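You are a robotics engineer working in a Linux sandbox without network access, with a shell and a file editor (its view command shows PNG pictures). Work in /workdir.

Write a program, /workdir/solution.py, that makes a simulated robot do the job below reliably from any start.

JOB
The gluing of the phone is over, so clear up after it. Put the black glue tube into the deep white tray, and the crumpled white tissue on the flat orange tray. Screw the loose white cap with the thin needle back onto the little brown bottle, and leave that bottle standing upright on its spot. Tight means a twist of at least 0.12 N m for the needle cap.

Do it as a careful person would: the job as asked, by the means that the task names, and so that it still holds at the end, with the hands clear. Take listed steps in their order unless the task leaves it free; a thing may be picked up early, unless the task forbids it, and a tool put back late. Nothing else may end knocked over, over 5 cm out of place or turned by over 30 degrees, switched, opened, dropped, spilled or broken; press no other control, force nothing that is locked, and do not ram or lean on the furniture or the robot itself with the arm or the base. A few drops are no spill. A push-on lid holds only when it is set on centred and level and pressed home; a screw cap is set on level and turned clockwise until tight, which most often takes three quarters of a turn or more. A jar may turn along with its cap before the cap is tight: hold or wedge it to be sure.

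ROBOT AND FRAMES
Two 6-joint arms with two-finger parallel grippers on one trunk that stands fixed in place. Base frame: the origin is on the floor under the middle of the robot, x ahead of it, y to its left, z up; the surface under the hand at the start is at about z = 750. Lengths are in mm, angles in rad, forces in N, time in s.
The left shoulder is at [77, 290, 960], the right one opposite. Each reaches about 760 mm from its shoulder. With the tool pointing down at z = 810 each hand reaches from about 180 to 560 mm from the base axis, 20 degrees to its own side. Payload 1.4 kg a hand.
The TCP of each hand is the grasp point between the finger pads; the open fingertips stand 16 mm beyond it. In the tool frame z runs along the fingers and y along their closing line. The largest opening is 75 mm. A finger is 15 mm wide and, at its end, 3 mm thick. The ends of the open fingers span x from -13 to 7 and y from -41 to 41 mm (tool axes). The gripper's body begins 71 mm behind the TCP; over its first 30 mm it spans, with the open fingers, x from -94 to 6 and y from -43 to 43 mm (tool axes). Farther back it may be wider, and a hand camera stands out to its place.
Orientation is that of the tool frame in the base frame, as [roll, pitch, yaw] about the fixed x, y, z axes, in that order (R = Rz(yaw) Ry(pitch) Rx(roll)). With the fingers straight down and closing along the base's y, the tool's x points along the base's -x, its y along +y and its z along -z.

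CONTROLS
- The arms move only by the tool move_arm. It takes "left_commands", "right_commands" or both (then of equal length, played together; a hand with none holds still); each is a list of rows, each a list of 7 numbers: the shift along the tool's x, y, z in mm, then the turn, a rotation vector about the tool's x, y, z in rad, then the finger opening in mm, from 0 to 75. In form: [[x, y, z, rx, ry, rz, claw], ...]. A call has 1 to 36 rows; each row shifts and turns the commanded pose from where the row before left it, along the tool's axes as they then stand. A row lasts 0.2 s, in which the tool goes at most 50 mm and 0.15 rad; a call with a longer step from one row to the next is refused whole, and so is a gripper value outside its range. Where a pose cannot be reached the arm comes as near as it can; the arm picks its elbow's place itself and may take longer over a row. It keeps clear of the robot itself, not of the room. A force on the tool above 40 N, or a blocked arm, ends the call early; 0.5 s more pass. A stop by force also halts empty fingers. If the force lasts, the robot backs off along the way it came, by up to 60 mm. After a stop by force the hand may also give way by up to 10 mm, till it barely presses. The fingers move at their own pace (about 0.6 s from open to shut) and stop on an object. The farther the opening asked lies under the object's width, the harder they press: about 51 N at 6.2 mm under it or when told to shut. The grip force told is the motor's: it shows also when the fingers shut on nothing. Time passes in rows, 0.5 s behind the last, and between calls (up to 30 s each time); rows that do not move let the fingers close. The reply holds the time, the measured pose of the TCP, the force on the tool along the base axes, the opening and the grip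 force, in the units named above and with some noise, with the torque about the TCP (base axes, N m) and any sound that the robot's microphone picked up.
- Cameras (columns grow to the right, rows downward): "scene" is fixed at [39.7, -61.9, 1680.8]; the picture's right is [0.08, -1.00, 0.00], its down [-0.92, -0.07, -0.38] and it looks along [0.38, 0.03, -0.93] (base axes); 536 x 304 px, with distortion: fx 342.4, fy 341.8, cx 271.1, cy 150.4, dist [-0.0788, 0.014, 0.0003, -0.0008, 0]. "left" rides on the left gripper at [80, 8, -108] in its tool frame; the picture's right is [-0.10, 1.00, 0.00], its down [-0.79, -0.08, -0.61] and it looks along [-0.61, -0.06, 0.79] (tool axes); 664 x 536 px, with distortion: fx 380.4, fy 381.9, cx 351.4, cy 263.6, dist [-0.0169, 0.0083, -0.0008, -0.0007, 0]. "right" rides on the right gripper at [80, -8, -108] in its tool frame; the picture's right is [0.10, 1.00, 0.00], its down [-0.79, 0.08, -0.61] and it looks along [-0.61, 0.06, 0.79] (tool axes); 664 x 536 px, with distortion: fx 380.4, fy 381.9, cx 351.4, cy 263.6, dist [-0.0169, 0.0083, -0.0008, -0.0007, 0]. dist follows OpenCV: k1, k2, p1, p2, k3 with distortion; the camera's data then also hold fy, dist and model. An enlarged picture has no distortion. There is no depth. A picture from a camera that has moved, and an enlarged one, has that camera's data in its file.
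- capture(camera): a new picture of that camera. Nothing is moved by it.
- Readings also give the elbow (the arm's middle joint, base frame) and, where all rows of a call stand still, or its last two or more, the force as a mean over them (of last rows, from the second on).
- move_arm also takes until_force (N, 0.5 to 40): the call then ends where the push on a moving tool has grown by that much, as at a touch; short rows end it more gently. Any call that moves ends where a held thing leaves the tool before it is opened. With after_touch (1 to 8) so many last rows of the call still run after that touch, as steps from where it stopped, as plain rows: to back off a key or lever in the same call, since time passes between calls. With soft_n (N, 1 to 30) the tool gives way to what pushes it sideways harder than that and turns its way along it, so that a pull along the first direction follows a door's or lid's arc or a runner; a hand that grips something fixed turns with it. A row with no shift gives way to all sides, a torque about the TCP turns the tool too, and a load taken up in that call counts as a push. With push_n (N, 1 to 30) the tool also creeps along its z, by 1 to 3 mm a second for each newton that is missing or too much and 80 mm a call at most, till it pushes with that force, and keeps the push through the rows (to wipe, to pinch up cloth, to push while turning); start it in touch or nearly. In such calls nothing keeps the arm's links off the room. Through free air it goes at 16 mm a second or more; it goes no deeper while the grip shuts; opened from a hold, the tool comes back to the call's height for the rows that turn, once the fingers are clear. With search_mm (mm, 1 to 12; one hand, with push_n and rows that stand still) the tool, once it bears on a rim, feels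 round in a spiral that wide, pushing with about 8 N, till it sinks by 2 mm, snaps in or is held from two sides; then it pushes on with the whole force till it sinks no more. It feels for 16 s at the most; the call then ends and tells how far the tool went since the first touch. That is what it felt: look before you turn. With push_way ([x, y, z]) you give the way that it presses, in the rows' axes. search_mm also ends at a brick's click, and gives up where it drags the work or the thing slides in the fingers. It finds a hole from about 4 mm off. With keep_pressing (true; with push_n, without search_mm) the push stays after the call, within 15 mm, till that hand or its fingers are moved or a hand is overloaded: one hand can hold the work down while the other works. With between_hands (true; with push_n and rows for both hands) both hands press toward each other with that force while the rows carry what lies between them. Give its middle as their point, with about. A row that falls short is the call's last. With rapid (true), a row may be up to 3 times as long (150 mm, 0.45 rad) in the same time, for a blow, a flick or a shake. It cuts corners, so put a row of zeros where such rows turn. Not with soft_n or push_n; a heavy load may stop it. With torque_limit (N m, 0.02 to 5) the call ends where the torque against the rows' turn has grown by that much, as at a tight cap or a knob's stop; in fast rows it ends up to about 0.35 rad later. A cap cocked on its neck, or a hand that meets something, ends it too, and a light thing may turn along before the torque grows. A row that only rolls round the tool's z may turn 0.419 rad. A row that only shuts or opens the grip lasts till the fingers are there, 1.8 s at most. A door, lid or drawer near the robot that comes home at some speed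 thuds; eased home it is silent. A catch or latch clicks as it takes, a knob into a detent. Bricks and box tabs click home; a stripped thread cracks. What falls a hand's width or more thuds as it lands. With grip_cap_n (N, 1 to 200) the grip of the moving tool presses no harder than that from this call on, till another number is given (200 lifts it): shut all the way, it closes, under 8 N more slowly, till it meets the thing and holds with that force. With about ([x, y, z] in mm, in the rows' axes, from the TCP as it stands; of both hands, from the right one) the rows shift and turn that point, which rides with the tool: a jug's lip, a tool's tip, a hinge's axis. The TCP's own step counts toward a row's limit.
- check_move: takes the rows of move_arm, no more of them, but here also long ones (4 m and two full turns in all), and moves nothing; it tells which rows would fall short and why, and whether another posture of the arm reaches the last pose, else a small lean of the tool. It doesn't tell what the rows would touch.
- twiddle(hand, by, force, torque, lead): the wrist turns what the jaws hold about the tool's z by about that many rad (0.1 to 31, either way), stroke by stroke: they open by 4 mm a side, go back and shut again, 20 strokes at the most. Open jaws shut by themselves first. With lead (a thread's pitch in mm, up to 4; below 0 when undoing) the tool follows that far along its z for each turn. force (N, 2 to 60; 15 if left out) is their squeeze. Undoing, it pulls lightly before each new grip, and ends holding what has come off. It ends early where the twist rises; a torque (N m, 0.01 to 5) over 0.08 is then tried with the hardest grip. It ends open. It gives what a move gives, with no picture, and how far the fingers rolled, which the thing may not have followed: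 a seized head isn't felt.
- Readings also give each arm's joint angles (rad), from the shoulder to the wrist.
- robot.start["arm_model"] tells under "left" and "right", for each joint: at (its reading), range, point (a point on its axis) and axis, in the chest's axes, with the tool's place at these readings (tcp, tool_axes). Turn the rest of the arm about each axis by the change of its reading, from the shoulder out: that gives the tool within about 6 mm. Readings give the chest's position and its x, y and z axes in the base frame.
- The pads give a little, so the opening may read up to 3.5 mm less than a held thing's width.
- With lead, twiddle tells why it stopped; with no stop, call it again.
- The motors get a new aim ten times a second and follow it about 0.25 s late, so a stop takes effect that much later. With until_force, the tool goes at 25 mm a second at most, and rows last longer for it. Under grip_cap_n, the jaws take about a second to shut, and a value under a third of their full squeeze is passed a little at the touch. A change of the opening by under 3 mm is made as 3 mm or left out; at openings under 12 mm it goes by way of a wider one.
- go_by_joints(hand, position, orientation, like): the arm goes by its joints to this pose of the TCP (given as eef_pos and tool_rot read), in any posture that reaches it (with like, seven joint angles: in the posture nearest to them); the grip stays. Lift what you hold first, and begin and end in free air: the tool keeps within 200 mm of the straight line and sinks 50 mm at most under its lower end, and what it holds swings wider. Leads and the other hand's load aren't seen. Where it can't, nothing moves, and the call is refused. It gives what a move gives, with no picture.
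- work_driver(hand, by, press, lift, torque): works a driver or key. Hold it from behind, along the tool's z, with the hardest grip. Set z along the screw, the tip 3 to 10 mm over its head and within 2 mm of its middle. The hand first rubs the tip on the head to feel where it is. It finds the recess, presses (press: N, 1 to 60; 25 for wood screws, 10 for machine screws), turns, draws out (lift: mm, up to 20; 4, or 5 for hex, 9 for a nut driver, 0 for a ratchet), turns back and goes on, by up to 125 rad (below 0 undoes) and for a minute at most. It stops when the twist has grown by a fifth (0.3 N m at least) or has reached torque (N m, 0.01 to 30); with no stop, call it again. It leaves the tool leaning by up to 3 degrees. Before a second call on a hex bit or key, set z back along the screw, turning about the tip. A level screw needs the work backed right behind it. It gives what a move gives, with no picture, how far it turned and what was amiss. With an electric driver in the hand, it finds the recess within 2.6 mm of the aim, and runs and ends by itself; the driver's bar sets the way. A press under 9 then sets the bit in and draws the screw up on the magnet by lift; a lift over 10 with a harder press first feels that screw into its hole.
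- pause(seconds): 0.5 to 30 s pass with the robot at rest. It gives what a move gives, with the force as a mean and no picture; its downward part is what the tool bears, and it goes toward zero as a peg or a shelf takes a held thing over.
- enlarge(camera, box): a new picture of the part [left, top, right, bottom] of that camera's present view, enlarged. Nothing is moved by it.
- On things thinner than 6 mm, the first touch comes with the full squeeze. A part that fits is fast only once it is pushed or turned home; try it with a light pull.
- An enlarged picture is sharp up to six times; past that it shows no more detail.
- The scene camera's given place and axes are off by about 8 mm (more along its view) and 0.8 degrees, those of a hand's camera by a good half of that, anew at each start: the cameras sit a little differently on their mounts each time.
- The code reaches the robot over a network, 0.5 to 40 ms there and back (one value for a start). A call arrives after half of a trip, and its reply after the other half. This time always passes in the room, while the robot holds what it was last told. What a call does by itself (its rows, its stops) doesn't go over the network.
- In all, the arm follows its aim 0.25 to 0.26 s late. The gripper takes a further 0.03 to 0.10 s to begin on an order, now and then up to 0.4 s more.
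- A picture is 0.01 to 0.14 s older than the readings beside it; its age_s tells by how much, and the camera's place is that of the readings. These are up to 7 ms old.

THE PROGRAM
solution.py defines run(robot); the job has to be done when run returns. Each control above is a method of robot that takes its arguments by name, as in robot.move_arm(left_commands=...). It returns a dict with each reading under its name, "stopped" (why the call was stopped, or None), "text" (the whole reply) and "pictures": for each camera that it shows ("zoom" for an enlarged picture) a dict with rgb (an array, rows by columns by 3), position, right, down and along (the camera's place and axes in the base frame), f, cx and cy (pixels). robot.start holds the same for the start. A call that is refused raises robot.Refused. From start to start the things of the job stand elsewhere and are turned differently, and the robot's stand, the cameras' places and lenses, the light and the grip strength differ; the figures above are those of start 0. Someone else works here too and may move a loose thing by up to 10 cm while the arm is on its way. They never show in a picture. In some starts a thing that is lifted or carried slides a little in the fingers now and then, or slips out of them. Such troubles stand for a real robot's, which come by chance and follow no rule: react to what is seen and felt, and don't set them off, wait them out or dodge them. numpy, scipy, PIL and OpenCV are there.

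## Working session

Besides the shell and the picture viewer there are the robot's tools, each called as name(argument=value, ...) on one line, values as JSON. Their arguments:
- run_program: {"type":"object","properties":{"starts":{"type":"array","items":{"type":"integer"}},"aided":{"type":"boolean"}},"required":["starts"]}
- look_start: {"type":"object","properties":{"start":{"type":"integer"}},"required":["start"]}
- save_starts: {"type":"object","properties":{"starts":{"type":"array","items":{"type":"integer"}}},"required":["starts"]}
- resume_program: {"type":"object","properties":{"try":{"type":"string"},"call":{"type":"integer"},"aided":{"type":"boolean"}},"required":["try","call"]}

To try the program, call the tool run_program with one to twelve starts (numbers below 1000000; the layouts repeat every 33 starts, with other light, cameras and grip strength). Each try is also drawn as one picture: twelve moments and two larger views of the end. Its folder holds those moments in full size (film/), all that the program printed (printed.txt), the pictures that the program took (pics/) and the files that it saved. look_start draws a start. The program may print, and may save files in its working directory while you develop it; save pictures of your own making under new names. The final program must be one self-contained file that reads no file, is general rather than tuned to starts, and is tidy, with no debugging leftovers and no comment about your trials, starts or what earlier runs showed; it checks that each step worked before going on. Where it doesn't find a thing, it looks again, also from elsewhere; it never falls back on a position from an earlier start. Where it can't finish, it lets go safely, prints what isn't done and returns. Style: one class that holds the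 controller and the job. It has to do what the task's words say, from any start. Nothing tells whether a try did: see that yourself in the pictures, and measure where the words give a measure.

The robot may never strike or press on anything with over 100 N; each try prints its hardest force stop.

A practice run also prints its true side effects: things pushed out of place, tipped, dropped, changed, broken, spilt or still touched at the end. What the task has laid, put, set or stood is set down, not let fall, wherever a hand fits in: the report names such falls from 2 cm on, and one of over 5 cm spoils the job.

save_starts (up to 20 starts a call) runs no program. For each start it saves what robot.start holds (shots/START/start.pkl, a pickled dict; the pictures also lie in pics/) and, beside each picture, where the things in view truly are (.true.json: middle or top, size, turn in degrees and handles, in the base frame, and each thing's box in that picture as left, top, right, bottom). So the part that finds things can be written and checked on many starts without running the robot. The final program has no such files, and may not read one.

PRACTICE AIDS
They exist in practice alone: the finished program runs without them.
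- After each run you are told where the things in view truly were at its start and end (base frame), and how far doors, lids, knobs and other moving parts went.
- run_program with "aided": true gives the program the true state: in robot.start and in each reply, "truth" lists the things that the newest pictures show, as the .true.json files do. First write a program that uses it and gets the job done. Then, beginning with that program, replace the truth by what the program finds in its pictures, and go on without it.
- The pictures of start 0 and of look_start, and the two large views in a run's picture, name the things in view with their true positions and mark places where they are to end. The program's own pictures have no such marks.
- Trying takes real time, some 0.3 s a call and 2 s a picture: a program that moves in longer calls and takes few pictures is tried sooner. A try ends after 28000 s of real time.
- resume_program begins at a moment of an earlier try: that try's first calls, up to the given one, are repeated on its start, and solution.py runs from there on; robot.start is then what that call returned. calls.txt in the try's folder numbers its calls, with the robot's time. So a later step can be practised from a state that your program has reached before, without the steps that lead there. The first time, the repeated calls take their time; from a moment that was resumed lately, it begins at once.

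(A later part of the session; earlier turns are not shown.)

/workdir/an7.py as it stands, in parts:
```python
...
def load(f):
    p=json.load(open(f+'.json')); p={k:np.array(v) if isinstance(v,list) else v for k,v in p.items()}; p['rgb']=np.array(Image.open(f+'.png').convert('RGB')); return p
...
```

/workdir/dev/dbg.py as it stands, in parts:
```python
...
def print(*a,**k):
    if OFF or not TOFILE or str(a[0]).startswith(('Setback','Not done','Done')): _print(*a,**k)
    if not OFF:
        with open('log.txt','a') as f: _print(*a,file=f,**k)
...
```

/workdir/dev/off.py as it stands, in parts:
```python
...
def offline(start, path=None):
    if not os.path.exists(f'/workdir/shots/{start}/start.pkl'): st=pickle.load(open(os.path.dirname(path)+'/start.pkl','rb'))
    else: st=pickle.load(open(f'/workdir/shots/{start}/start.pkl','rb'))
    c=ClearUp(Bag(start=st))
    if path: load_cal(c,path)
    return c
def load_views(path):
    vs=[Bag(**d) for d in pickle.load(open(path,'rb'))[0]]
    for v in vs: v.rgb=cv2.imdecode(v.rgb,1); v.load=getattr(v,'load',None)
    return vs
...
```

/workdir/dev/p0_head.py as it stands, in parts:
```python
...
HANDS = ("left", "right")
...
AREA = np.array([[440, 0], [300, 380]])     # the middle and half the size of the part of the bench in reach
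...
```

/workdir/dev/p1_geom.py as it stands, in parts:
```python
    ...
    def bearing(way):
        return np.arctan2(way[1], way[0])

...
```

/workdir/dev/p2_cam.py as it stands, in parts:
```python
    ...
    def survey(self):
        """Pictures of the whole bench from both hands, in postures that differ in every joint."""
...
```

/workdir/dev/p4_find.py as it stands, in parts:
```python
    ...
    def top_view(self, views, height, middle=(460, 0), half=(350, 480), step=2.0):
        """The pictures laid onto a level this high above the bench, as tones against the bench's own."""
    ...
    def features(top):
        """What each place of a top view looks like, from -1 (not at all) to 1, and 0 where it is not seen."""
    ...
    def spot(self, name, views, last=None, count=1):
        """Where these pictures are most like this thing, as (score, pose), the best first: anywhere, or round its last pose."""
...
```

run_program(starts=[2,3,14], aided=true)

```text
start 2: the program ran to its end; ended at 378 s after 231 calls; force stops 0; side effects: none; picture: runs/042_start2/film.png
truly, at the start (base frame, mm): black glue tube middle [321.0, 66.0, 760.0], turned -154.0 degrees; white tray top [521.0, -17.0, 753.0], turned 90.0 degrees; crumpled tissue middle [262.0, 190.0, 758.0]; silicone parts tray middle [246.0, -201.0, 755.0], turned -117.0 degrees; needle bottle middle [398.0, -204.0, 774.0], turned -90.0 degrees; lid middle [340.0, 390.0, 782.0], turned 90.0 degrees; lid middle [538.0, -223.0, 860.0], turned -90.0 degrees; lid middle [340.0, 330.0, 782.0], turned 90.0 degrees; tip cleaner jar middle [340.0, 390.0, 767.0], turned 90.0 degrees; solder mask jar middle [340.0, 330.0, 767.0], turned 90.0 degrees; needle cap middle [345.0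, -113.0, 763.0], turned 93.0 degrees; lid middle [340.0, 270.0, 782.0], turned 90.0 degrees; lid middle [552.0, -164.0, 831.0], turned -90.0 degrees; alcohol pad tin middle [455.0, -305.0, 757.0], turned 90.0 degrees; alcohol bottle middle [538.0, -223.0, 806.0], turned -90.0 degrees; solder station plug middle [470.0, 455.0, 783.0], turned 90.0 degrees
truly, at the end (base frame, mm): black glue tube middle [520.0, -8.0, 764.0], turned -139.0 degrees; white tray top [520.0, -17.0, 753.0], turned 90.0 degrees; crumpled tissue middle [247.0, -202.0, 766.0]; silicone parts tray middle [246.0, -201.0, 755.0], turned -117.0 degrees; needle bottle middle [392.0, -208.0, 774.0], turned -49.0 degrees; lid middle [340.0, 390.0, 782.0], turned 90.0 degrees; lid middle [340.0, 330.0, 782.0], turned 90.0 degrees; tip cleaner jar middle [340.0, 390.0, 767.0], turned 90.0 degrees; solder mask jar middle [340.0, 330.0, 767.0], turned 90.0 degrees; lid middle [340.0, 270.0, 782.0], turned 90.0 degrees; solder paste jar middle [340.0, 270.0, 767.0], turned 90.0 degrees; cleaning sponge middle [450.0, -400.0, 761.0]; needle cap middle [412.0, -211.0, 798.0], turned -158.0 degrees; solder station plug middle [470.0, 455.0, 783.0], turned 90.0 degrees; alcohol pad tin middle [455.0, -305.0, 757.0], turned 90.0 degrees; bench power supply middle [487.0, 318.0, 803.0], turned 90.0 degrees
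truly, parts that move: focus knob turns from -150 (shut) to 150 (open) degrees: -0.8 at the start, -0.8 to -0.8 on the way, -0.8 at the end; fan rotor turns from 0 (shut) to 360 (open) degrees: 0 at the start, 0 to 0 on the way, 0 at the end
Setback: the right arm was stopped: stopped in row 4 (right hand): the held thing left the tool; the commanded pose is now the measured one
Setback: the left arm was stopped: stopped in row 4 (left hand): the held thing left the tool; the commanded pose is now the measured one
Setback: the right arm does not reach above [350. -95. 857.]
Done.

start 3: the program ran to its end; ended at 1343 s after 875 calls; force stops 0; side effects: none; picture: runs/042_start3/film.png
truly, at the start (base frame, mm): black glue tube middle [592.0, 137.0, 760.0], turned 161.0 degrees; white tray top [654.0, -38.0, 753.0], turned -139.0 degrees; crumpled tissue middle [638.0, 267.0, 758.0]; silicone parts tray middle [442.0, 196.0, 755.0], turned 65.0 degrees; needle bottle middle [337.0, -150.0, 774.0], turned -89.0 degrees; alcohol pad tin middle [424.0, -219.0, 757.0], turned 45.0 degrees; lid middle [541.0, -220.0, 860.0], turned -135.0 degrees; cleaning sponge middle [353.0, -283.0, 761.0]; needle cap middle [482.0, -6.0, 763.0], turned 48.0 degrees; alcohol bottle middle [541.0, -220.0, 806.0], turned -135.0 degrees; big plastic cup middle [503.0, -275.0, 785.0], turned 45.0 degrees; lid middle [593.0, -188.0, 831.0], turned -135.0 degrees; small plastic cup middle [458.0, -317.0, 770.0], turned 45.0 degrees; flux bottle middle [593.0, -188.0, 791.0], turned -135.0 degrees; spare battery middle [399.0, -357.0, 752.0], turned 49.0 degrees; cap of the black glue tube middle [577.0, 195.0, 766.0], turned 161.0 degrees
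truly, at the end (base frame, mm): black glue tube middle [592.0, 137.0, 760.0], turned 161.0 degrees; white tray top [654.0, -38.0, 753.0], turned -139.0 degrees; crumpled tissue middle [638.0, 267.0, 758.0]; silicone parts tray middle [442.0, 196.0, 755.0], turned 65.0 degrees; needle bottle middle [337.0, -150.0, 774.0], turned -89.0 degrees; toothbrush middle [251.0, -378.0, 758.0], turned 49.0 degrees; spare battery middle [307.0, -442.0, 752.0], turned 40.0 degrees; heating plate middle [170.0, -594.0, 790.0], turned 45.0 degrees; cleaning sponge middle [353.0, -283.0, 761.0]; spare battery middle [399.0, -357.0, 752.0], turned 49.0 degrees; small plastic cup middle [458.0, -317.0, 770.0], turned 45.0 degrees; alcohol pad tin middle [424.0, -219.0, 757.0], turned 45.0 degrees; job sheet middle [457.0, -585.0, 752.0], its own corners [[452.0, -672.0, 750.0], [539.0, -614.0, 752.0], [462.0, -497.0, 752.0], [375.0, -555.0, 752.0]], 100% lying open; big plastic cup middle [503.0, -275.0, 785.0], turned 45.0 degrees; lid middle [541.0, -220.0, 860.0], turned -135.0 degrees; mouse pad middle [515.0, -538.0, 751.0], turned 45.0 degrees
truly, parts that move: holder jaw slides from 0 (shut) to 35 (open) mm: -0 at the start, -0 to -0 on the way, -0 at the end
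Setback: the white tray is not to be seen
Setback: the right arm does not reach [390. -90. 940.]
Setback: the right arm does not reach [390. -90. 940.]
Setback: the right arm does not reach [390. -90. 940.]
Setback: the right arm does not reach [390. -90. 940.]
Setback: the right arm does not reach [390. -90. 940.]
Setback: the right arm does not reach [390. -90. 940.]
Setback: the right arm does not reach [390. -90. 940.]
Setback: the right arm does not reach [390. -90. 940.]
Setback: the right arm does not reach [390. -90. 940.]
Setback: the right arm does not reach [390. -90. 940.]
Setback: the right arm does not reach [390. -90. 940.]
Setback: the right arm does not reach [390. -90. 940.]
Setback: the right arm does not reach [390. -90. 940.]
Setback: the right arm does not reach [390. -90. 940.]
Setback: the right arm does not reach [390. -90. 940.]
Setback: the right arm does not reach [390. -90. 940.]
Setback: the right arm does not reach [390. -90. 940.]
Setback: the right arm does not reach [390. -90. 940.]
Setback: the right arm does not reach [390. -90. 940.]
Setback: the right arm does not reach [390. -90. 940.]
Setback: the right arm does not reach [390. -90. 940.]
Setback: the right arm does not reach [390. -90. 940.]
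Setback: the right arm does not reach [390. -90. 940.]
Setback: the right arm does not reach [390. -90. 940.]
Setback: the right arm does not reach [390. -90. 940.]
Setback: the right arm does not reach [390. -90. 940.]
Not done: the glue tube is not in the white tray; the tissue is not on the orange tray; the cap is not tight on the standing bottle

start 14: the program ran to its end; ended at 431 s after 290 calls; force stops 0; side effects: none; picture: runs/042_start14/film.png
truly, at the start (base frame, mm): black glue tube middle [321.0, 116.0, 760.0], turned -154.0 degrees; white tray top [521.0, 33.0, 753.0], turned 90.0 degrees; crumpled tissue middle [262.0, 240.0, 758.0]; silicone parts tray middle [253.0, -156.0, 755.0], turned 7.0 degrees; needle bottle middle [409.0, 1.0, 774.0], turned -96.0 degrees; cap of the black glue tube middle [270.0, 146.0, 766.0], turned -154.0 degrees; power supply plug middle [455.0, 225.0, 783.0], turned 90.0 degrees; lid middle [340.0, 320.0, 782.0], turned 90.0 degrees; solder paste jar middle [340.0, 320.0, 767.0], turned 90.0 degrees; needle cap middle [345.0, -63.0, 763.0], turned 93.0 degrees; lid middle [340.0, 380.0, 782.0], turned 90.0 degrees; power supply mains cord middle [481.0, 270.0, 763.0]; solder mask jar middle [340.0, 380.0, 767.0], turned 90.0 degrees; white tray middle [521.0, 33.0, 766.0], turned 90.0 degrees; test lead end middle [549.0, 174.0, 754.0], turned 90.0 degrees; bench power supply middle [487.0, 368.0, 803.0], turned 90.0 degrees
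truly, at the end (base frame, mm): black glue tube middle [526.0, 39.0, 764.0], turned -32.0 degrees; white tray top [527.0, 32.0, 753.0], turned 92.0 degrees; crumpled tissue middle [255.0, -155.0, 766.0]; silicone parts tray middle [253.0, -156.0, 755.0], turned 7.0 degrees; needle bottle middle [410.0, 1.0, 774.0], turned 99.0 degrees; lid middle [340.0, 380.0, 782.0], turned 90.0 degrees; lid middle [340.0, 440.0, 782.0], turned 90.0 degrees; lid middle [340.0, 320.0, 782.0], turned 90.0 degrees; solder mask jar middle [340.0, 380.0, 767.0], turned 90.0 degrees; tip cleaner jar middle [340.0, 440.0, 767.0], turned 90.0 degrees; solder paste jar middle [340.0, 320.0, 767.0], turned 90.0 degrees; bench power supply middle [487.0, 368.0, 803.0], turned 90.0 degrees; solder station plug middle [470.0, 505.0, 783.0], turned 90.0 degrees; cleaning sponge middle [450.0, -350.0, 761.0]; toothbrush middle [445.0, -490.0, 758.0], turned 94.0 degrees; power supply plug middle [455.0, 225.0, 783.0], turned 90.0 degrees
truly, parts that move: focus knob turns from -150 (shut) to 150 (open) degrees: -0.8 at the start, -0.8 to -0.8 on the way, -0.8 at the end; holder jaw slides from 0 (shut) to 35 (open) mm: -0 at the start, -0 to -0 on the way, -0 at the end; fan switch slides from 0 (shut) to 6 (open) mm: 0 at the start, 0 to 0 on the way, 0 at the end
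Setback: the hands cannot meet at the bottle
Setback: the hands cannot meet at the bottle
Setback: the hands cannot meet at the bottle
Setback: the left arm fell short
Setback: the right arm fell short
Done.
```

```bash
cd /workdir && cat rep.py; cat runs/042_start2/log.txt | cut -c1-220
```

```text
import sys,re,glob
# rep.py N... : brief of runs
for a in sys.argv[1:]:
    for d in sorted(glob.glob(f'runs/{int(a):03d}_*')):
        print('==',d)
        for l in open(d+'/log.txt'):
            if re.search(r'^\S+ \d+ (held|bottle|capped|loose)|^\S+ over| grip | touch | put | pick |^     needle',l): continue
            m=re.search(r' see (.*?) (\d\.\d\d) .*d \[(.*)\]',l)
            if m and max(abs(float(x)) for x in m[3].split())<13: continue
            print(l.rstrip()[:230])
59.8 bench 746.3 {'glue tube': '(311,65,0|146)', 'tissue': '(254,190,0|34)', 'white tray': '(510,-19,0|90)', 'orange tray': '(237,-203,0|63)', 'bottle': '(389,-205,0|-0)', 'needle cap': '(346,-99,3|51)'}
59.8 pick right (309,66,18|h-214 p0 r0)
82.5 see glue tube 0.83 (313,65,0|149) d [ 2. -0.]
84.4 see glue tube 0.83 (311,66,0|149) d [-2.  0.]
96.6 grip (307,63,18|h-211 p-0 r1) 29.9 24.4 [-0.5, -0.2, -0.5]
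Setback: the right arm was stopped: stopped in row 4 (right hand): the held thing left the tool; the commanded pose is now the measured one
102.9 pick left (311,66,18|h-31 p0 r0)
116.0 see glue tube 0.89 (310,63,0|148) d [ 1. -3.]
118.0 see glue tube 0.88 (310,64,0|147) d [-1.  1.]
128.6 grip (313,62,20|h-33 p0 r-0) 31.0 25.0 [-1.0, 0.6, 0.5]
130.0 put 2.6 (510,-17,26|h82 p0 r-8)
Setback: the left arm was stopped: stopped in row 4 (left hand): the held thing left the tool; the commanded pose is now the measured one
136.2 pick right (329,47,18|h-213 p0 r0)
149.6 see glue tube 0.86 (322,39,0|155) d [-9. -6.]
151.8 see glue tube 0.83 (320,41,0|154) d [-2.  1.]
163.0 grip (317,40,18|h-207 p0 r0) 29.9 25.3 [0.1, 0.3, -0.7]
164.4 put 0.9 (511,-21,21|h-82 p0 r0)
172.3 see white tray 0.66 (515,-16,0|90) d [4. 3.]
178.9 touch (516,-18,18|h-82 p-0 r-0) 29.9 25.0 [-3.4, -1.5, 1.1]
184.8 see glue tube 0.83 (515,-16,0|-81) d [-1. -0.]
184.8 see white tray 0.59 (514,-15,0|90) d [-1.  2.]
184.8 pick left (256,191,18|h34 p0 r0)
195.3 see tissue 0.63 (256,192,0|35) d [2. 1.]
197.2 see tissue 0.75 (256,191,0|35) d [-0. -0.]
208.2 grip (259,192,21|h35 p0 r-0) 25.9 2.7 [0.2, 0.2, -1.8]
209.6 put 0.2 (238,-202,18|h48 p0 r0)
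214.1 see orange tray 0.67 (241,-203,0|63) d [ 4. -0.]
220.3 touch (241,-200,24|h48 p0 r1) 25.7 2.1 [-0.1, 1.3, -0.1]
227.4 see tissue 0.57 (241,-202,0|47) d [ 2. -2.]
227.4 see orange tray 0.81 (238,-204,0|63) d [-2. -1.]
227.4 pick right (350,-95,20|h51 p-13 r0)
Setback: the right arm does not reach above [350. -95. 857.]
234.1 pick right (349,-95,20|h51 p-8 r-0)
239.7 1 loose (347,-102,1|51) 0.84 2.13
241.1 2 loose (346,-101,2|51) 0.84 2.17
242.4 3 loose (346,-101,2|51) 0.87 2.15
247.5 4 loose (346,-100,4|60) 0.87 2.02
251.5 aim [ 0.07 -0.16 -0.7 ] 3.94
254.0 grip (349,-96,21|h50 p-8 r0) 17.3 51.0 [0.1, 0.9, 0.6]
255.3 5 held [-0.19 -0.   -0.98  2.74  0.34 20.06] 0.82 1.86
260.1 6 held [-0.2  -0.   -0.98  2.54  0.35 20.5 ] 0.8 2.01
260.1 7 bottle [ 390.07 -207.27  744.81] 0.94 1.74
260.1 over [ 0.16  2.96 42.04] 1.05
263.6 8 held [-0.19 -0.   -0.98  2.57  0.35 20.36] 0.83 1.94
263.6 9 bottle [ 389.84 -207.54  745.35] 0.95 1.93
263.6 over [ 0.56 -0.03 18.23] 0.56
267.9 10 held [-0.19 -0.   -0.98  2.68  0.36 20.24] 0.81 1.97
267.9 11 bottle [ 390.02 -206.96  745.6 ] 0.93 1.68
267.9 over [-0.06 -0.45  7.96] 0.42
270.2 12 held [-0.19 -0.01 -0.98  2.69  0.39 20.2 ] 0.81 2.03
270.2 13 bottle [ 389.72 -207.39  745.08] 0.92 1.71
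270.2 over [0.05 0.74 2.77] 0.34
271.5 14 held [-0.19 -0.   -0.98  2.65  0.37 20.27] 0.76 1.95
271.5 15 bottle [ 389.51 -207.12  744.9 ] 0.93 1.48
271.5 over [-0.07 -0.04 -3.03] 0.81
283.0 stroke -216.7014876481352
     needle bottle [397.0, -204.0, 774.0] -98.0 1 [749.0, 799.0]
     needle cap [395.0, -184.0, 798.0] -55.0 1 [773.0, 824.0]
295.4 16 bottle [ 388.93 -207.65  744.95] 1.0 1.32
295.4 17 capped [ 0.11 -0.33 44.92] 0.87 2.25 [ 0.   -0.01 -1.    2.36  0.69 59.85]
297.0 18 bottle [ 388.85 -208.1   744.96] 1.0 1.45
297.0 19 capped [ 0.05 -0.18 44.41] 0.85 2.29 [-0.   -0.01 -1.    0.72 -0.26 29.8 ]
298.1 20 bottle [ 388.91 -208.13  745.18] 0.99 1.41
298.1 21 capped [ 0.03 -0.19 44.42] 0.84 2.23 [-0.   -0.01 -1.    0.71 -1.69 19.55]
305.4 grip (390,-207,60|h-250 p-0 r-0) 17.3 51.3 [0.8, 0.5, -0.2]
305.4 22 bottle [ 390.05 -207.77  745.65] 0.99 1.36
305.4 23 capped [-0.03 -0.03 44.22] 0.84 2.0 [ 0.   -0.02 -1.    0.73  0.44 16.12]
316.7 stroke -210.8186648609144
     needle bottle [390.0, -207.0, 774.0] 178.0 1 [750.0, 799.0]
     needle cap [380.0, -225.0, 798.0] 94.0 1 [773.0, 823.0]
317.5 24 bottle [ 381.58 -208.08  745.29] 0.75 1.32
317.5 25 capped [ 0.01 -0.26 43.81] 0.94 2.03 [ 0.01 -0.02 -1.    0.88  0.42 15.86]
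319.0 26 capped [ 0.07  0.29 43.46] 0.97 2.03 [ 0.01 -0.02 -1.    1.    0.41 15.75]
330.7 27 capped [-0.1  -0.06 43.3 ] 0.92 1.98 [ 0.01 -0.01 -1.    0.76  0.41 16.02]
339.4 28 capped [ 0.01 -0.01 43.17] 0.87 2.03 [ 0.01 -0.01 -1.    0.66  0.37 16.16]
345.4 grip (382,-208,126|h-58 p90 r-0) 30.1 42.5 [-1.4, 1.1, 1.4]
352.0 twist 0.315 [-0.01, -0.1, 0.39] [-0.09, 0.03, -0.24]
     needle bottle [386.0, -207.0, 888.0] -43.0 1 [863.0, 913.0]
     needle cap [407.0, -208.0, 912.0] -152.0 1 [887.0, 936.0]
364.5 29 capped [-0.18 -0.   43.26] 0.82 1.85 [ 0.01 -0.01 -1.    0.94  0.39 15.75]
370.7 touch (386,-210,58|h7 p-2 r-1) 17.3 51.6 [1.3, 0.0, 0.9]
374.6 30 bottle [ 383.05 -209.81  745.21] 0.91 1.3
374.6 31 capped [ 0.3   0.06 41.58] 0.73 2.15 [-0.01 -0.01 -1.   -1.53  0.98 64.7 ]
Done.
```

View /workdir/runs/042_start2/film.png

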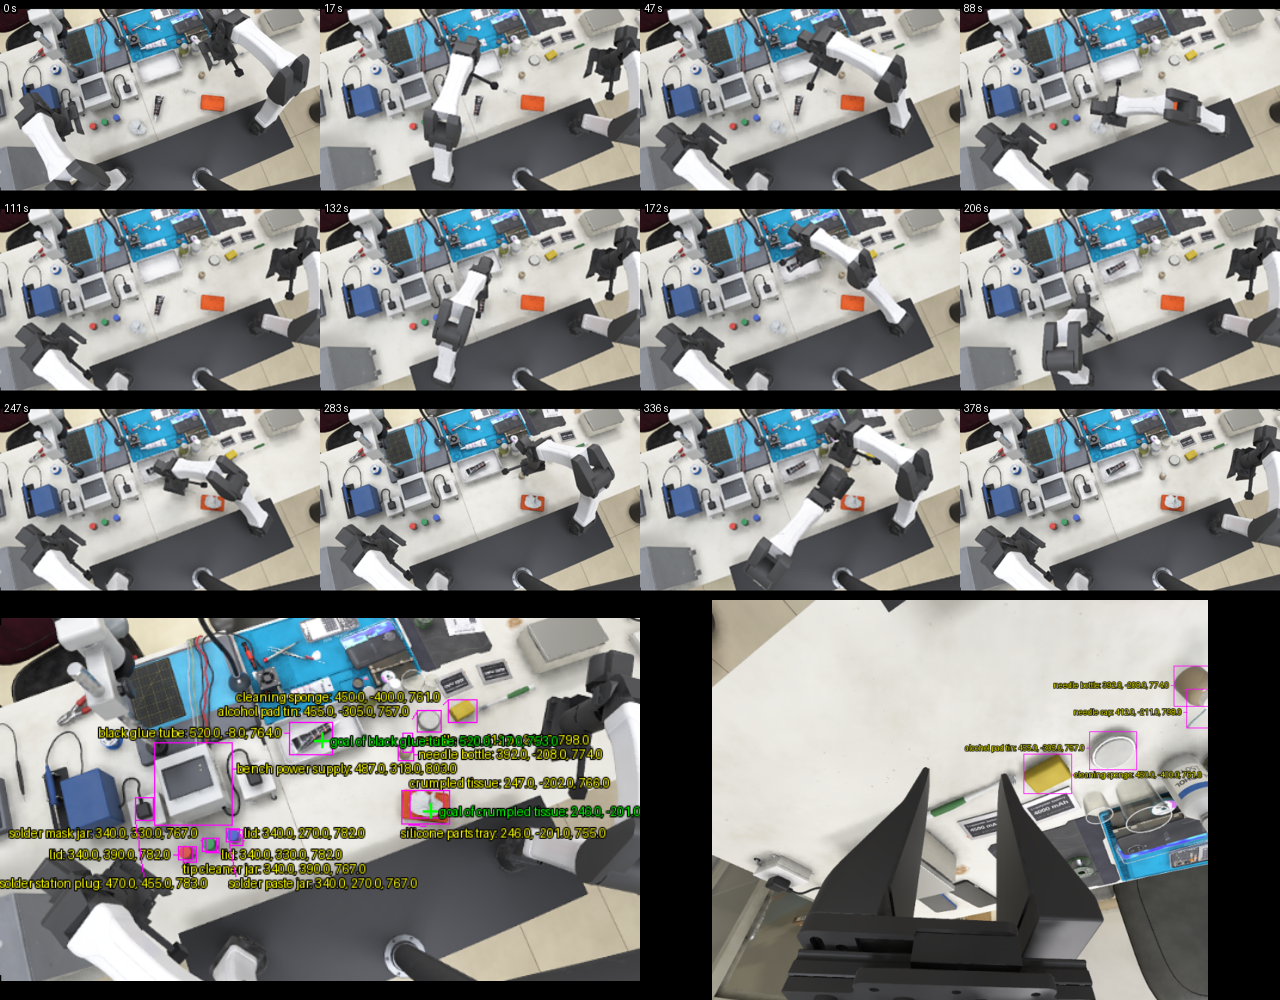

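```bash
cd /workdir && head -5 runs/042_start3/log.txt | cut -c1-300; cat runs/042_start14/log.txt | cut -c1-200
```

```text
60.4 bench 746.8 {'glue tube': '(572,153,0|101)', 'tissue': '(617,281,0|-1)', 'orange tray': '(427,203,0|68)', 'bottle': '(334,-141,0|1)', 'needle cap': '(493,11,3|11)'}
Setback: the white tray is not to be seen
Setback: the right arm does not reach [390. -90. 940.]
Setback: the right arm does not reach [390. -90. 940.]
Setback: the right arm does not reach [390. -90. 940.]
60.0 bench 742.0 {'glue tube': '(321,119,0|146)', 'tissue': '(264,242,0|35)', 'white tray': '(522,38,0|-89)', 'orange tray': '(261,-155,0|7)', 'bottle': '(412,3,0|-5)', 'needle cap': '(362,-44,3|57)'}
60.0 pick left (323,118,18|h-34 p0 r0)
82.9 see glue tube 0.84 (323,120,0|151) d [2. 1.]
84.9 see glue tube 0.85 (319,121,0|150) d [-4.  1.]
94.7 grip (320,121,20|h-30 p-0 r-0) 30.5 25.3 [-1.6, 0.8, 0.0]
96.1 put 0.0 (522,40,21|h-269 p0 r0)
101.6 see white tray 0.46 (527,37,0|-90) d [ 4. -1.]
108.2 touch (526,40,19|h90 p-0 r0) 30.5 25.2 [-1.1, 1.8, 1.1]
114.0 see glue tube 0.81 (527,41,0|-88) d [1. 3.]
114.0 see white tray 0.55 (528,36,0|-90) d [ 2. -2.]
114.0 pick left (266,243,18|h50 p0 r0)
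118.9 see tissue 0.80 (265,243,0|34) d [0. 1.]
120.8 see tissue 0.76 (264,243,0|35) d [-0.  0.]
132.2 grip (267,244,22|h50 p0 r-0) 25.6 3.5 [-0.5, 1.2, -1.6]
133.5 put 0.3 (263,-155,18|h7 p0 r0)
138.1 see orange tray 0.80 (261,-154,0|9) d [0. 0.]
144.2 touch (264,-155,29|h9 p0 r-0) 25.3 2.1 [1.4, -4.6, -0.8]
152.1 see tissue 0.65 (267,-155,0|-4) d [6. 1.]
152.1 see orange tray 0.86 (260,-157,0|8) d [-1. -2.]
152.1 pick left (364,-41,21|h-123 p17 r0)
159.3 1 loose (359,-46,1|57) 0.82 2.79
160.8 2 loose (359,-45,2|53) 0.85 2.28
162.1 3 loose (359,-45,3|52) 0.84 2.18
167.1 4 loose (359,-45,3|52) 0.82 2.17
172.1 aim [ 0.62 -0.67  1.26] 4.59
174.7 grip (362,-40,22|h-127 p17 r-0) 17.3 51.6 [-2.7, 1.7, 0.9]
176.0 5 held [ 0.01 -0.01 -1.   -0.91 -0.58 20.16] 0.76 2.32
190.3 6 held [-0.09 -0.01 -1.   -0.06 -0.64 19.57] 0.7 2.32
190.3 7 bottle [415.55   4.95 739.44] 0.91 1.94
190.3 over [-4.38 -1.83 42.06] 5.16
195.1 8 held [-0.08 -0.01 -1.    0.22 -0.68 19.2 ] 0.63 2.24
195.1 9 bottle [415.96   5.18 740.32] 0.94 1.87
195.1 over [-0.11 -0.87 17.75] 0.22
200.1 10 held [-0.08 -0.01 -1.    0.25 -0.61 19.09] 0.67 2.26
200.1 11 bottle [415.71   4.79 740.59] 0.98 1.73
200.1 over [ 0.56 -1.02  8.17] 0.54
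205.6 12 held [-0.08 -0.02 -1.    0.15 -0.59 19.22] 0.71 2.27
205.6 13 bottle [415.95   5.02 740.44] 0.96 1.63
205.6 over [0.54 1.   1.67] 0.65
209.7 14 held [-0.08 -0.02 -1.    0.24 -0.58 19.16] 0.66 2.29
209.7 15 bottle [415.34   5.28 739.93] 0.94 1.59
209.7 over [ 0.13 -0.53  2.62] 0.52
211.0 16 held [-0.08 -0.01 -1.    0.17 -0.65 19.24] 0.66 2.27
211.0 17 bottle [416.26   5.19 739.7 ] 0.93 1.46
211.0 over [ 0.12 -0.31 -1.83] 0.26
223.2 stroke -222.8274626751077
     needle bottle [410.0, 2.0, 775.0] -114.0 3 [749.0, 800.0]
     needle cap [394.0, -9.0, 800.0] 63.0 3 [774.0, 826.0]
235.3 18 bottle [416.42   5.47 739.25] 0.99 1.26
235.3 19 capped [-0.29 -0.22 44.9 ] 0.79 2.43 [-0.02 -0.02 -1.    0.52  0.14 62.77]
236.8 20 bottle [416.52   5.73 739.39] 0.98 1.17
236.8 21 capped [-0.2  -0.13 44.56] 0.78 2.23 [-0.02 -0.01 -1.    0.31 -1.81 29.84]
238.0 22 bottle [416.44   5.52 739.75] 0.96 1.21
238.0 23 capped [-0.14 -0.1  44.47] 0.81 2.06 [-0.02 -0.01 -1.    0.9  -0.62 20.26]
243.4 grip (419,6,60|h50 p-0 r-0) 17.3 52.2 [1.2, -1.4, 0.5]
243.4 24 bottle [418.55   2.98 741.55] 0.95 1.3
243.4 25 capped [-0.06 -0.05 44.5 ] 0.82 1.92 [-0.02  0.01 -1.    2.08 -0.68 15.58]
254.8 stroke -206.02725229076134
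     needle bottle [411.0, -7.0, 775.0] 40.0 1 [750.0, 799.0]
     needle cap [431.0, -6.0, 799.0] -144.0 1 [774.0, 824.0]
255.6 26 bottle [416.9   -2.75 740.86] 0.94 1.33
255.6 27 capped [-0.19 -0.08 44.21] 0.9 2.47 [-0.01  0.   -1.    1.96 -0.64 15.76]
266.5 28 bottle [417.9   -4.   739.11] 0.97 1.37
266.5 29 capped [-0.31 -0.1  44.88] 0.71 2.53 [-0.02 -0.   -1.   -1.58 -1.6  63.44]
268.0 30 bottle [417.91  -4.2  739.4 ] 1.0 1.36
268.0 31 capped [-0.57 -0.17 45.22] 0.68 2.25 [-0.02 -0.01 -1.    1.79 -1.04 32.12]
269.3 32 bottle [417.39  -4.37 739.57] 1.0 1.34
269.3 33 capped [-0.37 -0.09 44.75] 0.72 2.38 [-0.02  0.01 -1.    0.63 -3.35 17.68]
276.6 grip (421,-5,61|h20 p0 r-0) 17.3 52.1 [4.0, -3.0, 0.4]
276.6 34 bottle [420.79  -7.64 742.2 ] 0.98 1.32
276.6 35 capped [-0.24 -0.05 44.53] 0.68 2.15 [-0.04  0.02 -1.    0.86 -0.74 16.29]
286.5 stroke -176.70851135435353
     needle bottle [420.0, -14.0, 775.0] -90.0 2 [750.0, 800.0]
     needle cap [399.0, -17.0, 798.0] 41.0 2 [773.0, 824.0]
287.3 36 bottle [424.55  -7.72 740.21] 0.83 1.34
287.3 37 capped [-1.92 -0.74 44.35] 0.85 2.02 [-0.02  0.02 -1.    0.64 -0.73 16.45]
288.8 38 capped [-0.05 -0.01 43.75] 0.87 2.26 [-0.02  0.02 -1.    0.76 -0.73 16.33]
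Setback: the hands cannot meet at the bottle
Setback: the hands cannot meet at the bottle
Setback: the hands cannot meet at the bottle
295.3 touch (423,-8,59|h-157 p0 r0) 17.2 52.4 [1.0, 0.0, 0.0]
308.5 39 bottle [424.98  -6.31 738.18] 0.99 1.35
308.5 40 capped [-0.29 -0.16 44.54] 0.71 2.18 [-0.03 -0.01 -1.   -1.46 -0.88 67.45]
310.3 41 bottle [424.62  -6.5  739.2 ] 0.99 1.34
310.3 42 capped [-0.7  -0.3  44.88] 0.77 1.75 [-0.01  0.   -1.   -1.17 -2.39 22.38]
311.4 43 bottle [425.37  -7.19 739.89] 0.99 1.35
311.4 44 capped [-0.51 -0.2  44.6 ] 0.7 1.9 [-0.02 -0.   -1.    2.04 -1.49 20.43]
318.9 grip (427,-6,62|h30 p-1 r-0) 17.3 51.8 [4.5, -3.0, 0.4]
318.9 45 bottle [424.96  -7.39 740.  ] 0.99 1.37
318.9 46 capped [-0.38 -0.18 44.54] 0.82 2.0 [-0.01 -0.01 -1.    1.81 -0.57 19.1 ]
323.7 stroke -34.04816217850044
     needle bottle [419.0, -11.0, 774.0] -91.0 1 [750.0, 799.0]
     needle cap [400.0, -2.0, 798.0] 8.0 1 [773.0, 823.0]
324.5 47 bottle [424.45  -8.2  739.38] 0.98 1.3
324.5 48 capped [-0.83  0.11 45.4 ] 0.74 2.09 [-0.   -0.01 -1.    2.29 -0.53 18.12]
341.2 49 bottle [428.34  -9.49 739.72] 0.92 1.37
341.2 50 capped [ 0.29 -0.14 44.33] 0.9 2.56 [-0.01 -0.01 -1.    7.76  2.29 58.43]
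342.7 51 bottle [426.61  -8.06 740.28] 1.0 1.43
342.7 52 capped [ 0.15 -0.1  43.91] 0.9 2.26 [ 0.   -0.01 -1.    1.66  0.82 27.25]
343.8 53 bottle [426.7   -7.86 740.32] 1.0 1.43
343.8 54 capped [ 0.11 -0.08 43.83] 0.91 2.34 [ 0.   -0.   -1.    1.49 -1.32 18.04]
351.1 grip (426,-6,60|h-210 p-0 r-0) 17.2 52.1 [2.1, 2.0, 0.3]
351.1 55 bottle [426.3   -6.11 742.56] 1.0 1.31
351.1 56 capped [ 0.12 -0.09 43.78] 0.9 2.32 [-0.    0.   -1.    0.19  0.31 15.41]
352.4 57 capped [ 0.18 -0.12 43.89] 0.89 2.32 [-0.    0.01 -1.    0.22  0.29 15.38]
365.9 58 capped [-0.1   0.05 43.97] 0.89 2.43 [ 0.    0.   -1.    0.21  0.34 15.3 ]
374.0 59 capped [ 0.    0.01 43.91] 0.88 2.54 [ 0.    0.   -1.    0.17  0.31 15.31]
379.2 grip (379,-100,183|h-52 p90 r0) 29.8 40.7 [-0.4, 0.8, 1.8]
393.8 twist 0.31 [0.0, -0.01, 0.38] [-0.01, 0.06, -0.24]
     needle bottle [366.0, -105.0, 943.0] 104.0 2 [918.0, 968.0]
     needle cap [371.0, -124.0, 967.0] 141.0 2 [942.0, 993.0]
Setback: the left arm fell short
405.1 60 capped [ 0.02  0.07 43.33] 0.93 2.39 [-0.01 -0.   -1.    0.17  0.38 15.67]
Setback: the right arm fell short
412.4 61 capped [ 0.08  0.04 43.25] 0.88 2.27 [-0.02 -0.01 -1.    0.14  0.4  15.77]
417.9 touch (417,5,57|h-71 p1 r1) 17.2 51.5 [0.3, 0.8, 0.8]
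421.8 62 bottle [417.62   6.05 740.36] 0.97 1.39
421.8 63 capped [-0.14  0.08 43.32] 0.78 2.38 [-0.03  0.03 -1.    1.11  1.06 61.28]
Done.
```

View /workdir/runs/042_start14/film.png

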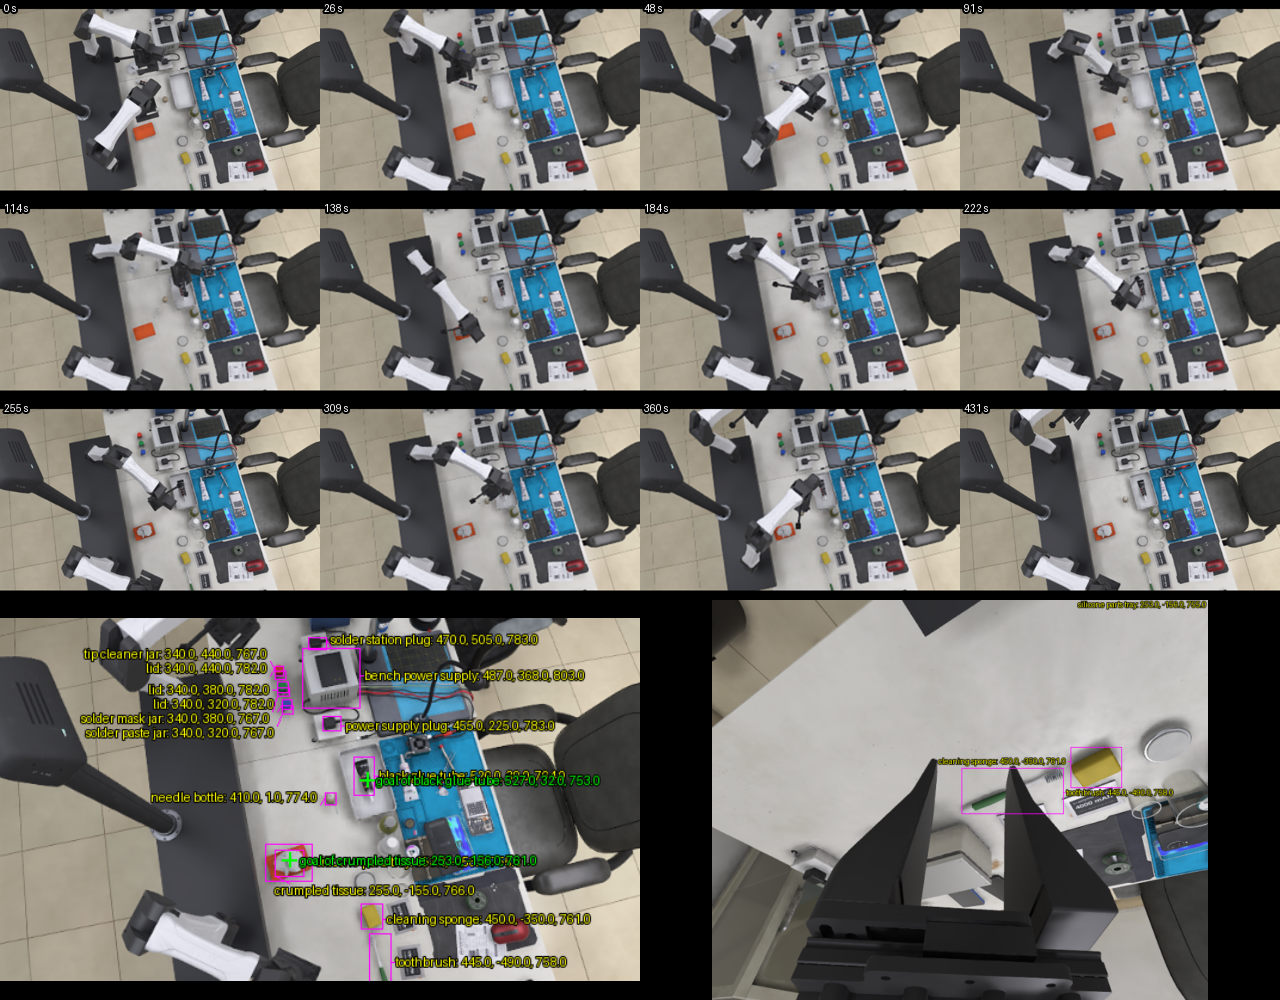

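```bash
cd /workdir && grep -n -E "^ *[0-9]+" runs/042_start14/calls.txt | tail -32 | cut -c1-260; cat dev/off.py; cat an18.py; cat an23.py
```

```text
259:259 388.5 s move_arm
260:260 389.9 s move_arm
261:261 391.2 s move_arm
262:262 392.5 s move_arm
263:263 393.8 s move_arm
264:264 393.8 s capture
265:265 395.0 s move_arm
266:266 395.9 s move_arm
267:267 397.2 s move_arm
268:268 401.3 s move_arm
269:269 402.1 s go_by_joints
270:270 403.0 s move_arm
271:271 404.1 s move_arm
272:272 405.1 s move_arm
273:273 405.1 s enlarge
274:274 408.6 s move_arm
275:275 409.4 s go_by_joints
276:276 410.3 s move_arm
277:277 411.5 s move_arm
278:278 412.4 s move_arm
279:279 412.4 s enlarge
280:280 413.9 s move_arm
281:281 415.3 s move_arm
282:282 417.2 s move_arm
283:283 417.9 s go_by_joints
284:284 418.6 s go_by_joints
285:285 419.8 s move_arm
286:286 420.9 s move_arm
287:287 421.8 s move_arm
288:288 421.9 s enlarge
289:289 425.8 s move_arm
290:290 431.1 s move_arm
import glob, json, os, sys
src=''.join(open(f).read() for f in sorted(glob.glob('/workdir/dev/p?_*.py')))+open('/workdir/dev/dbg.py').read()
exec(compile(src,'main','exec'))
def offline(start, path=None):
    if not os.path.exists(f'/workdir/shots/{start}/start.pkl'): st=pickle.load(open(os.path.dirname(path)+'/start.pkl','rb'))
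    else: st=pickle.load(open(f'/workdir/shots/{start}/start.pkl','rb'))
    c=ClearUp(Bag(start=st))
    if path: load_cal(c,path)
    return c
def load_views(path):
    vs=[Bag(**d) for d in pickle.load(open(path,'rb'))[0]]
    for v in vs: v.rgb=cv2.imdecode(v.rgb,1); v.load=getattr(v,'load',None)
    return vs
def load_pic(c,h,f):
    p=json.load(open(f[:-4]+'.json')); p['rgb']=cv2.imread(f)[...,::-1]
    T=c.camera_reading(p)@np.linalg.inv(c.arms[h].given_mount)
    c.state[h+'_eef_pos']=T[:3,3]; c.state[h+'_tool_rot']=Rotation.from_matrix(T[:3,:3]).as_euler('xyz')
    return c.view_of(h,p)
TN=dict(zip(NAMES,('black glue tube','crumpled tissue','white tray','silicone parts tray','needle cap','needle bottle')))
LAY=pickle.load(open('/workdir/layouts.pkl','rb'))
def where(s,n):
    x=LAY[s%33][TN[n]]; return np.array((x.get('centre') or x['top'])[:2]),x.get('yaw',0)
OFF=True
exec(open('dev/off.py').read())
ims=[]
for s in map(int,sys.argv[1:]):
    c=offline(s,f'cal/{s}.pkl'); c.bench=744; vs=load_views(f'cal/{s}.pkl'); print(s)
    t=time.time(); c.take_stock(vs); c.trace('stock',vs); print('%.1fs'%(time.time()-t))
    for n,tr_ in ((TUBE,WHITE_TRAY),(TISSUE,ORANGE_TRAY)):
        t=time.time(); r=c.route(n,tr_,c.things[n]); w=r or c.first_leg(n); c.trace('pick',*w[1:]); 
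        if r: c.trace('put',c.stance(w[1],n,c.berths(n,tr_),w[2],[n,tr_ if n==TISSUE else None]))
        else:
            c.true_tool0=c.true_tool; c.true_tool=lambda h,a=None: w[3] if a is None else c.true_tool0(h,a)
            y=c.relay(w[1],n,tr_,w[2]); c.trace('relay',y); c.true_tool=c.true_tool0
            if y: w=c.route(n,tr_,y[2]); c.trace('pick',*w[1:]); c.trace('put',c.stance(w[1],n,c.berths(n,tr_),w[2],[n]))
        print('  %.1fs'%(time.time()-t))
exec(open('/workdir/dev/off.py').read())
run=sys.argv[1]; c=offline(int(run.split('start')[1]),f'runs/{run}/survey.pkl')
ims=[]
for n in sys.argv[2:]:
    f=f'runs/{run}/look{int(n):02d}.pkl'; v=load_views(f)[0]; things=pickle.load(open(f,'rb'))[3]; c.bench=pickle.load(open(f,'rb'))[2]
    im=v.rgb.copy()
    for name,p in things.items():
        k=KINDS[name]; pts=np.c_[rim(k.size[0],k.size[1],5,6),np.full(len(rim(k.size[0],k.size[1],5,6)),k.level)]
        for u in c.project(v,c.carry(p,pts)):
            if np.abs(u).max()<2000: cv2.circle(im,tuple(np.int32(u)),1,(255,0,0),-1)
    cv2.putText(im,n,(10,30),0,1,(255,255,0),2)
    ims.append(im[...,::-1])
while len(ims)%3: ims.append(ims[0]*0)
S=np.vstack([np.hstack(ims[i:i+3]) for i in range(0,len(ims),3)])
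cv2.imwrite('s.png',cv2.resize(S,None,fx=.7,fy=.7,interpolation=cv2.INTER_AREA))
```

```bash
cd /workdir && cat > an30.py <<'E'
exec(open('/workdir/dev/off.py').read())
run=sys.argv[1]; s=int(run.split('start')[1]); c=offline(s,f'runs/{run}/survey.pkl')
f=f'runs/{run}/survey.pkl'; vs=load_views(f); c.bench=pickle.load(open(f,'rb'))[2]
for h in HANDS: print(h,np.degrees(c.arms[h].offsets))
for n in NAMES[:5]:
    for sc,p in c.spot(n,vs,None,2): print(n,round(sc,2),p[:2,3],np.degrees(c.bearing(p[:3,0])).round())
top=c.top_view(vs,32,AREA[0],AREA[1]+150)
im=np.clip(np.exp(top.tones)*200,0,255).astype(np.uint8)*top.seen[...,None]
ft=c.features(top)
out=np.hstack([im[...,::-1],np.dstack([(ft['ridge']*127+128).astype(np.uint8)]*3),np.dstack([(ft['white']*127+128).astype(np.uint8)]*3)])
cv2.imwrite('s.png',out)
E
python an30.py 042_start3; python an30.py 033_start3
```

```text
left [-0.97  0.09  0.01  2.05  1.91  1.48]
right [ 1.19 -0.21  0.03 -1.69 -0.69 -0.53]
glue tube 0.88 [572.29 152.93] 101.0
glue tube 0.78 [574.69 133.73] -87.0
tissue 0.72 [616.75 280.82] -1.0
tissue 0.62 [ 393.97 -336.33] 50.0
white tray 0.28 [646.34 -16.93] 41.0
white tray 0.23 [ 475.76 -294.18] 39.0
orange tray 0.77 [427. 203.] 68.0
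orange tray 0.4 [454.48 216.74] -24.0
bottle 0.99 [ 334.23 -140.76] 1.0
bottle 0.36 [263.25 128.61] 2.0
left [-0.9   0.11 -0.11  2.12  2.    1.49]
right [ 1.17 -0.3   0.01 -1.56 -0.72 -0.48]
glue tube 0.88 [572.4 153. ] 101.0
glue tube 0.76 [575.   132.44] -87.0
tissue 0.7 [617.23 279.48] -1.0
tissue 0.66 [ 394.   -337.23] 49.0
white tray 0.31 [646.5 -17.5] 41.0
white tray 0.23 [ 474.98 -294.5 ] 39.0
orange tray 0.77 [427. 203.] 68.0
orange tray 0.4 [419.   232.98] -24.0
bottle 0.99 [ 334.19 -140.45] -0.0
bottle 0.4 [264.04 122.49] -1.0
```

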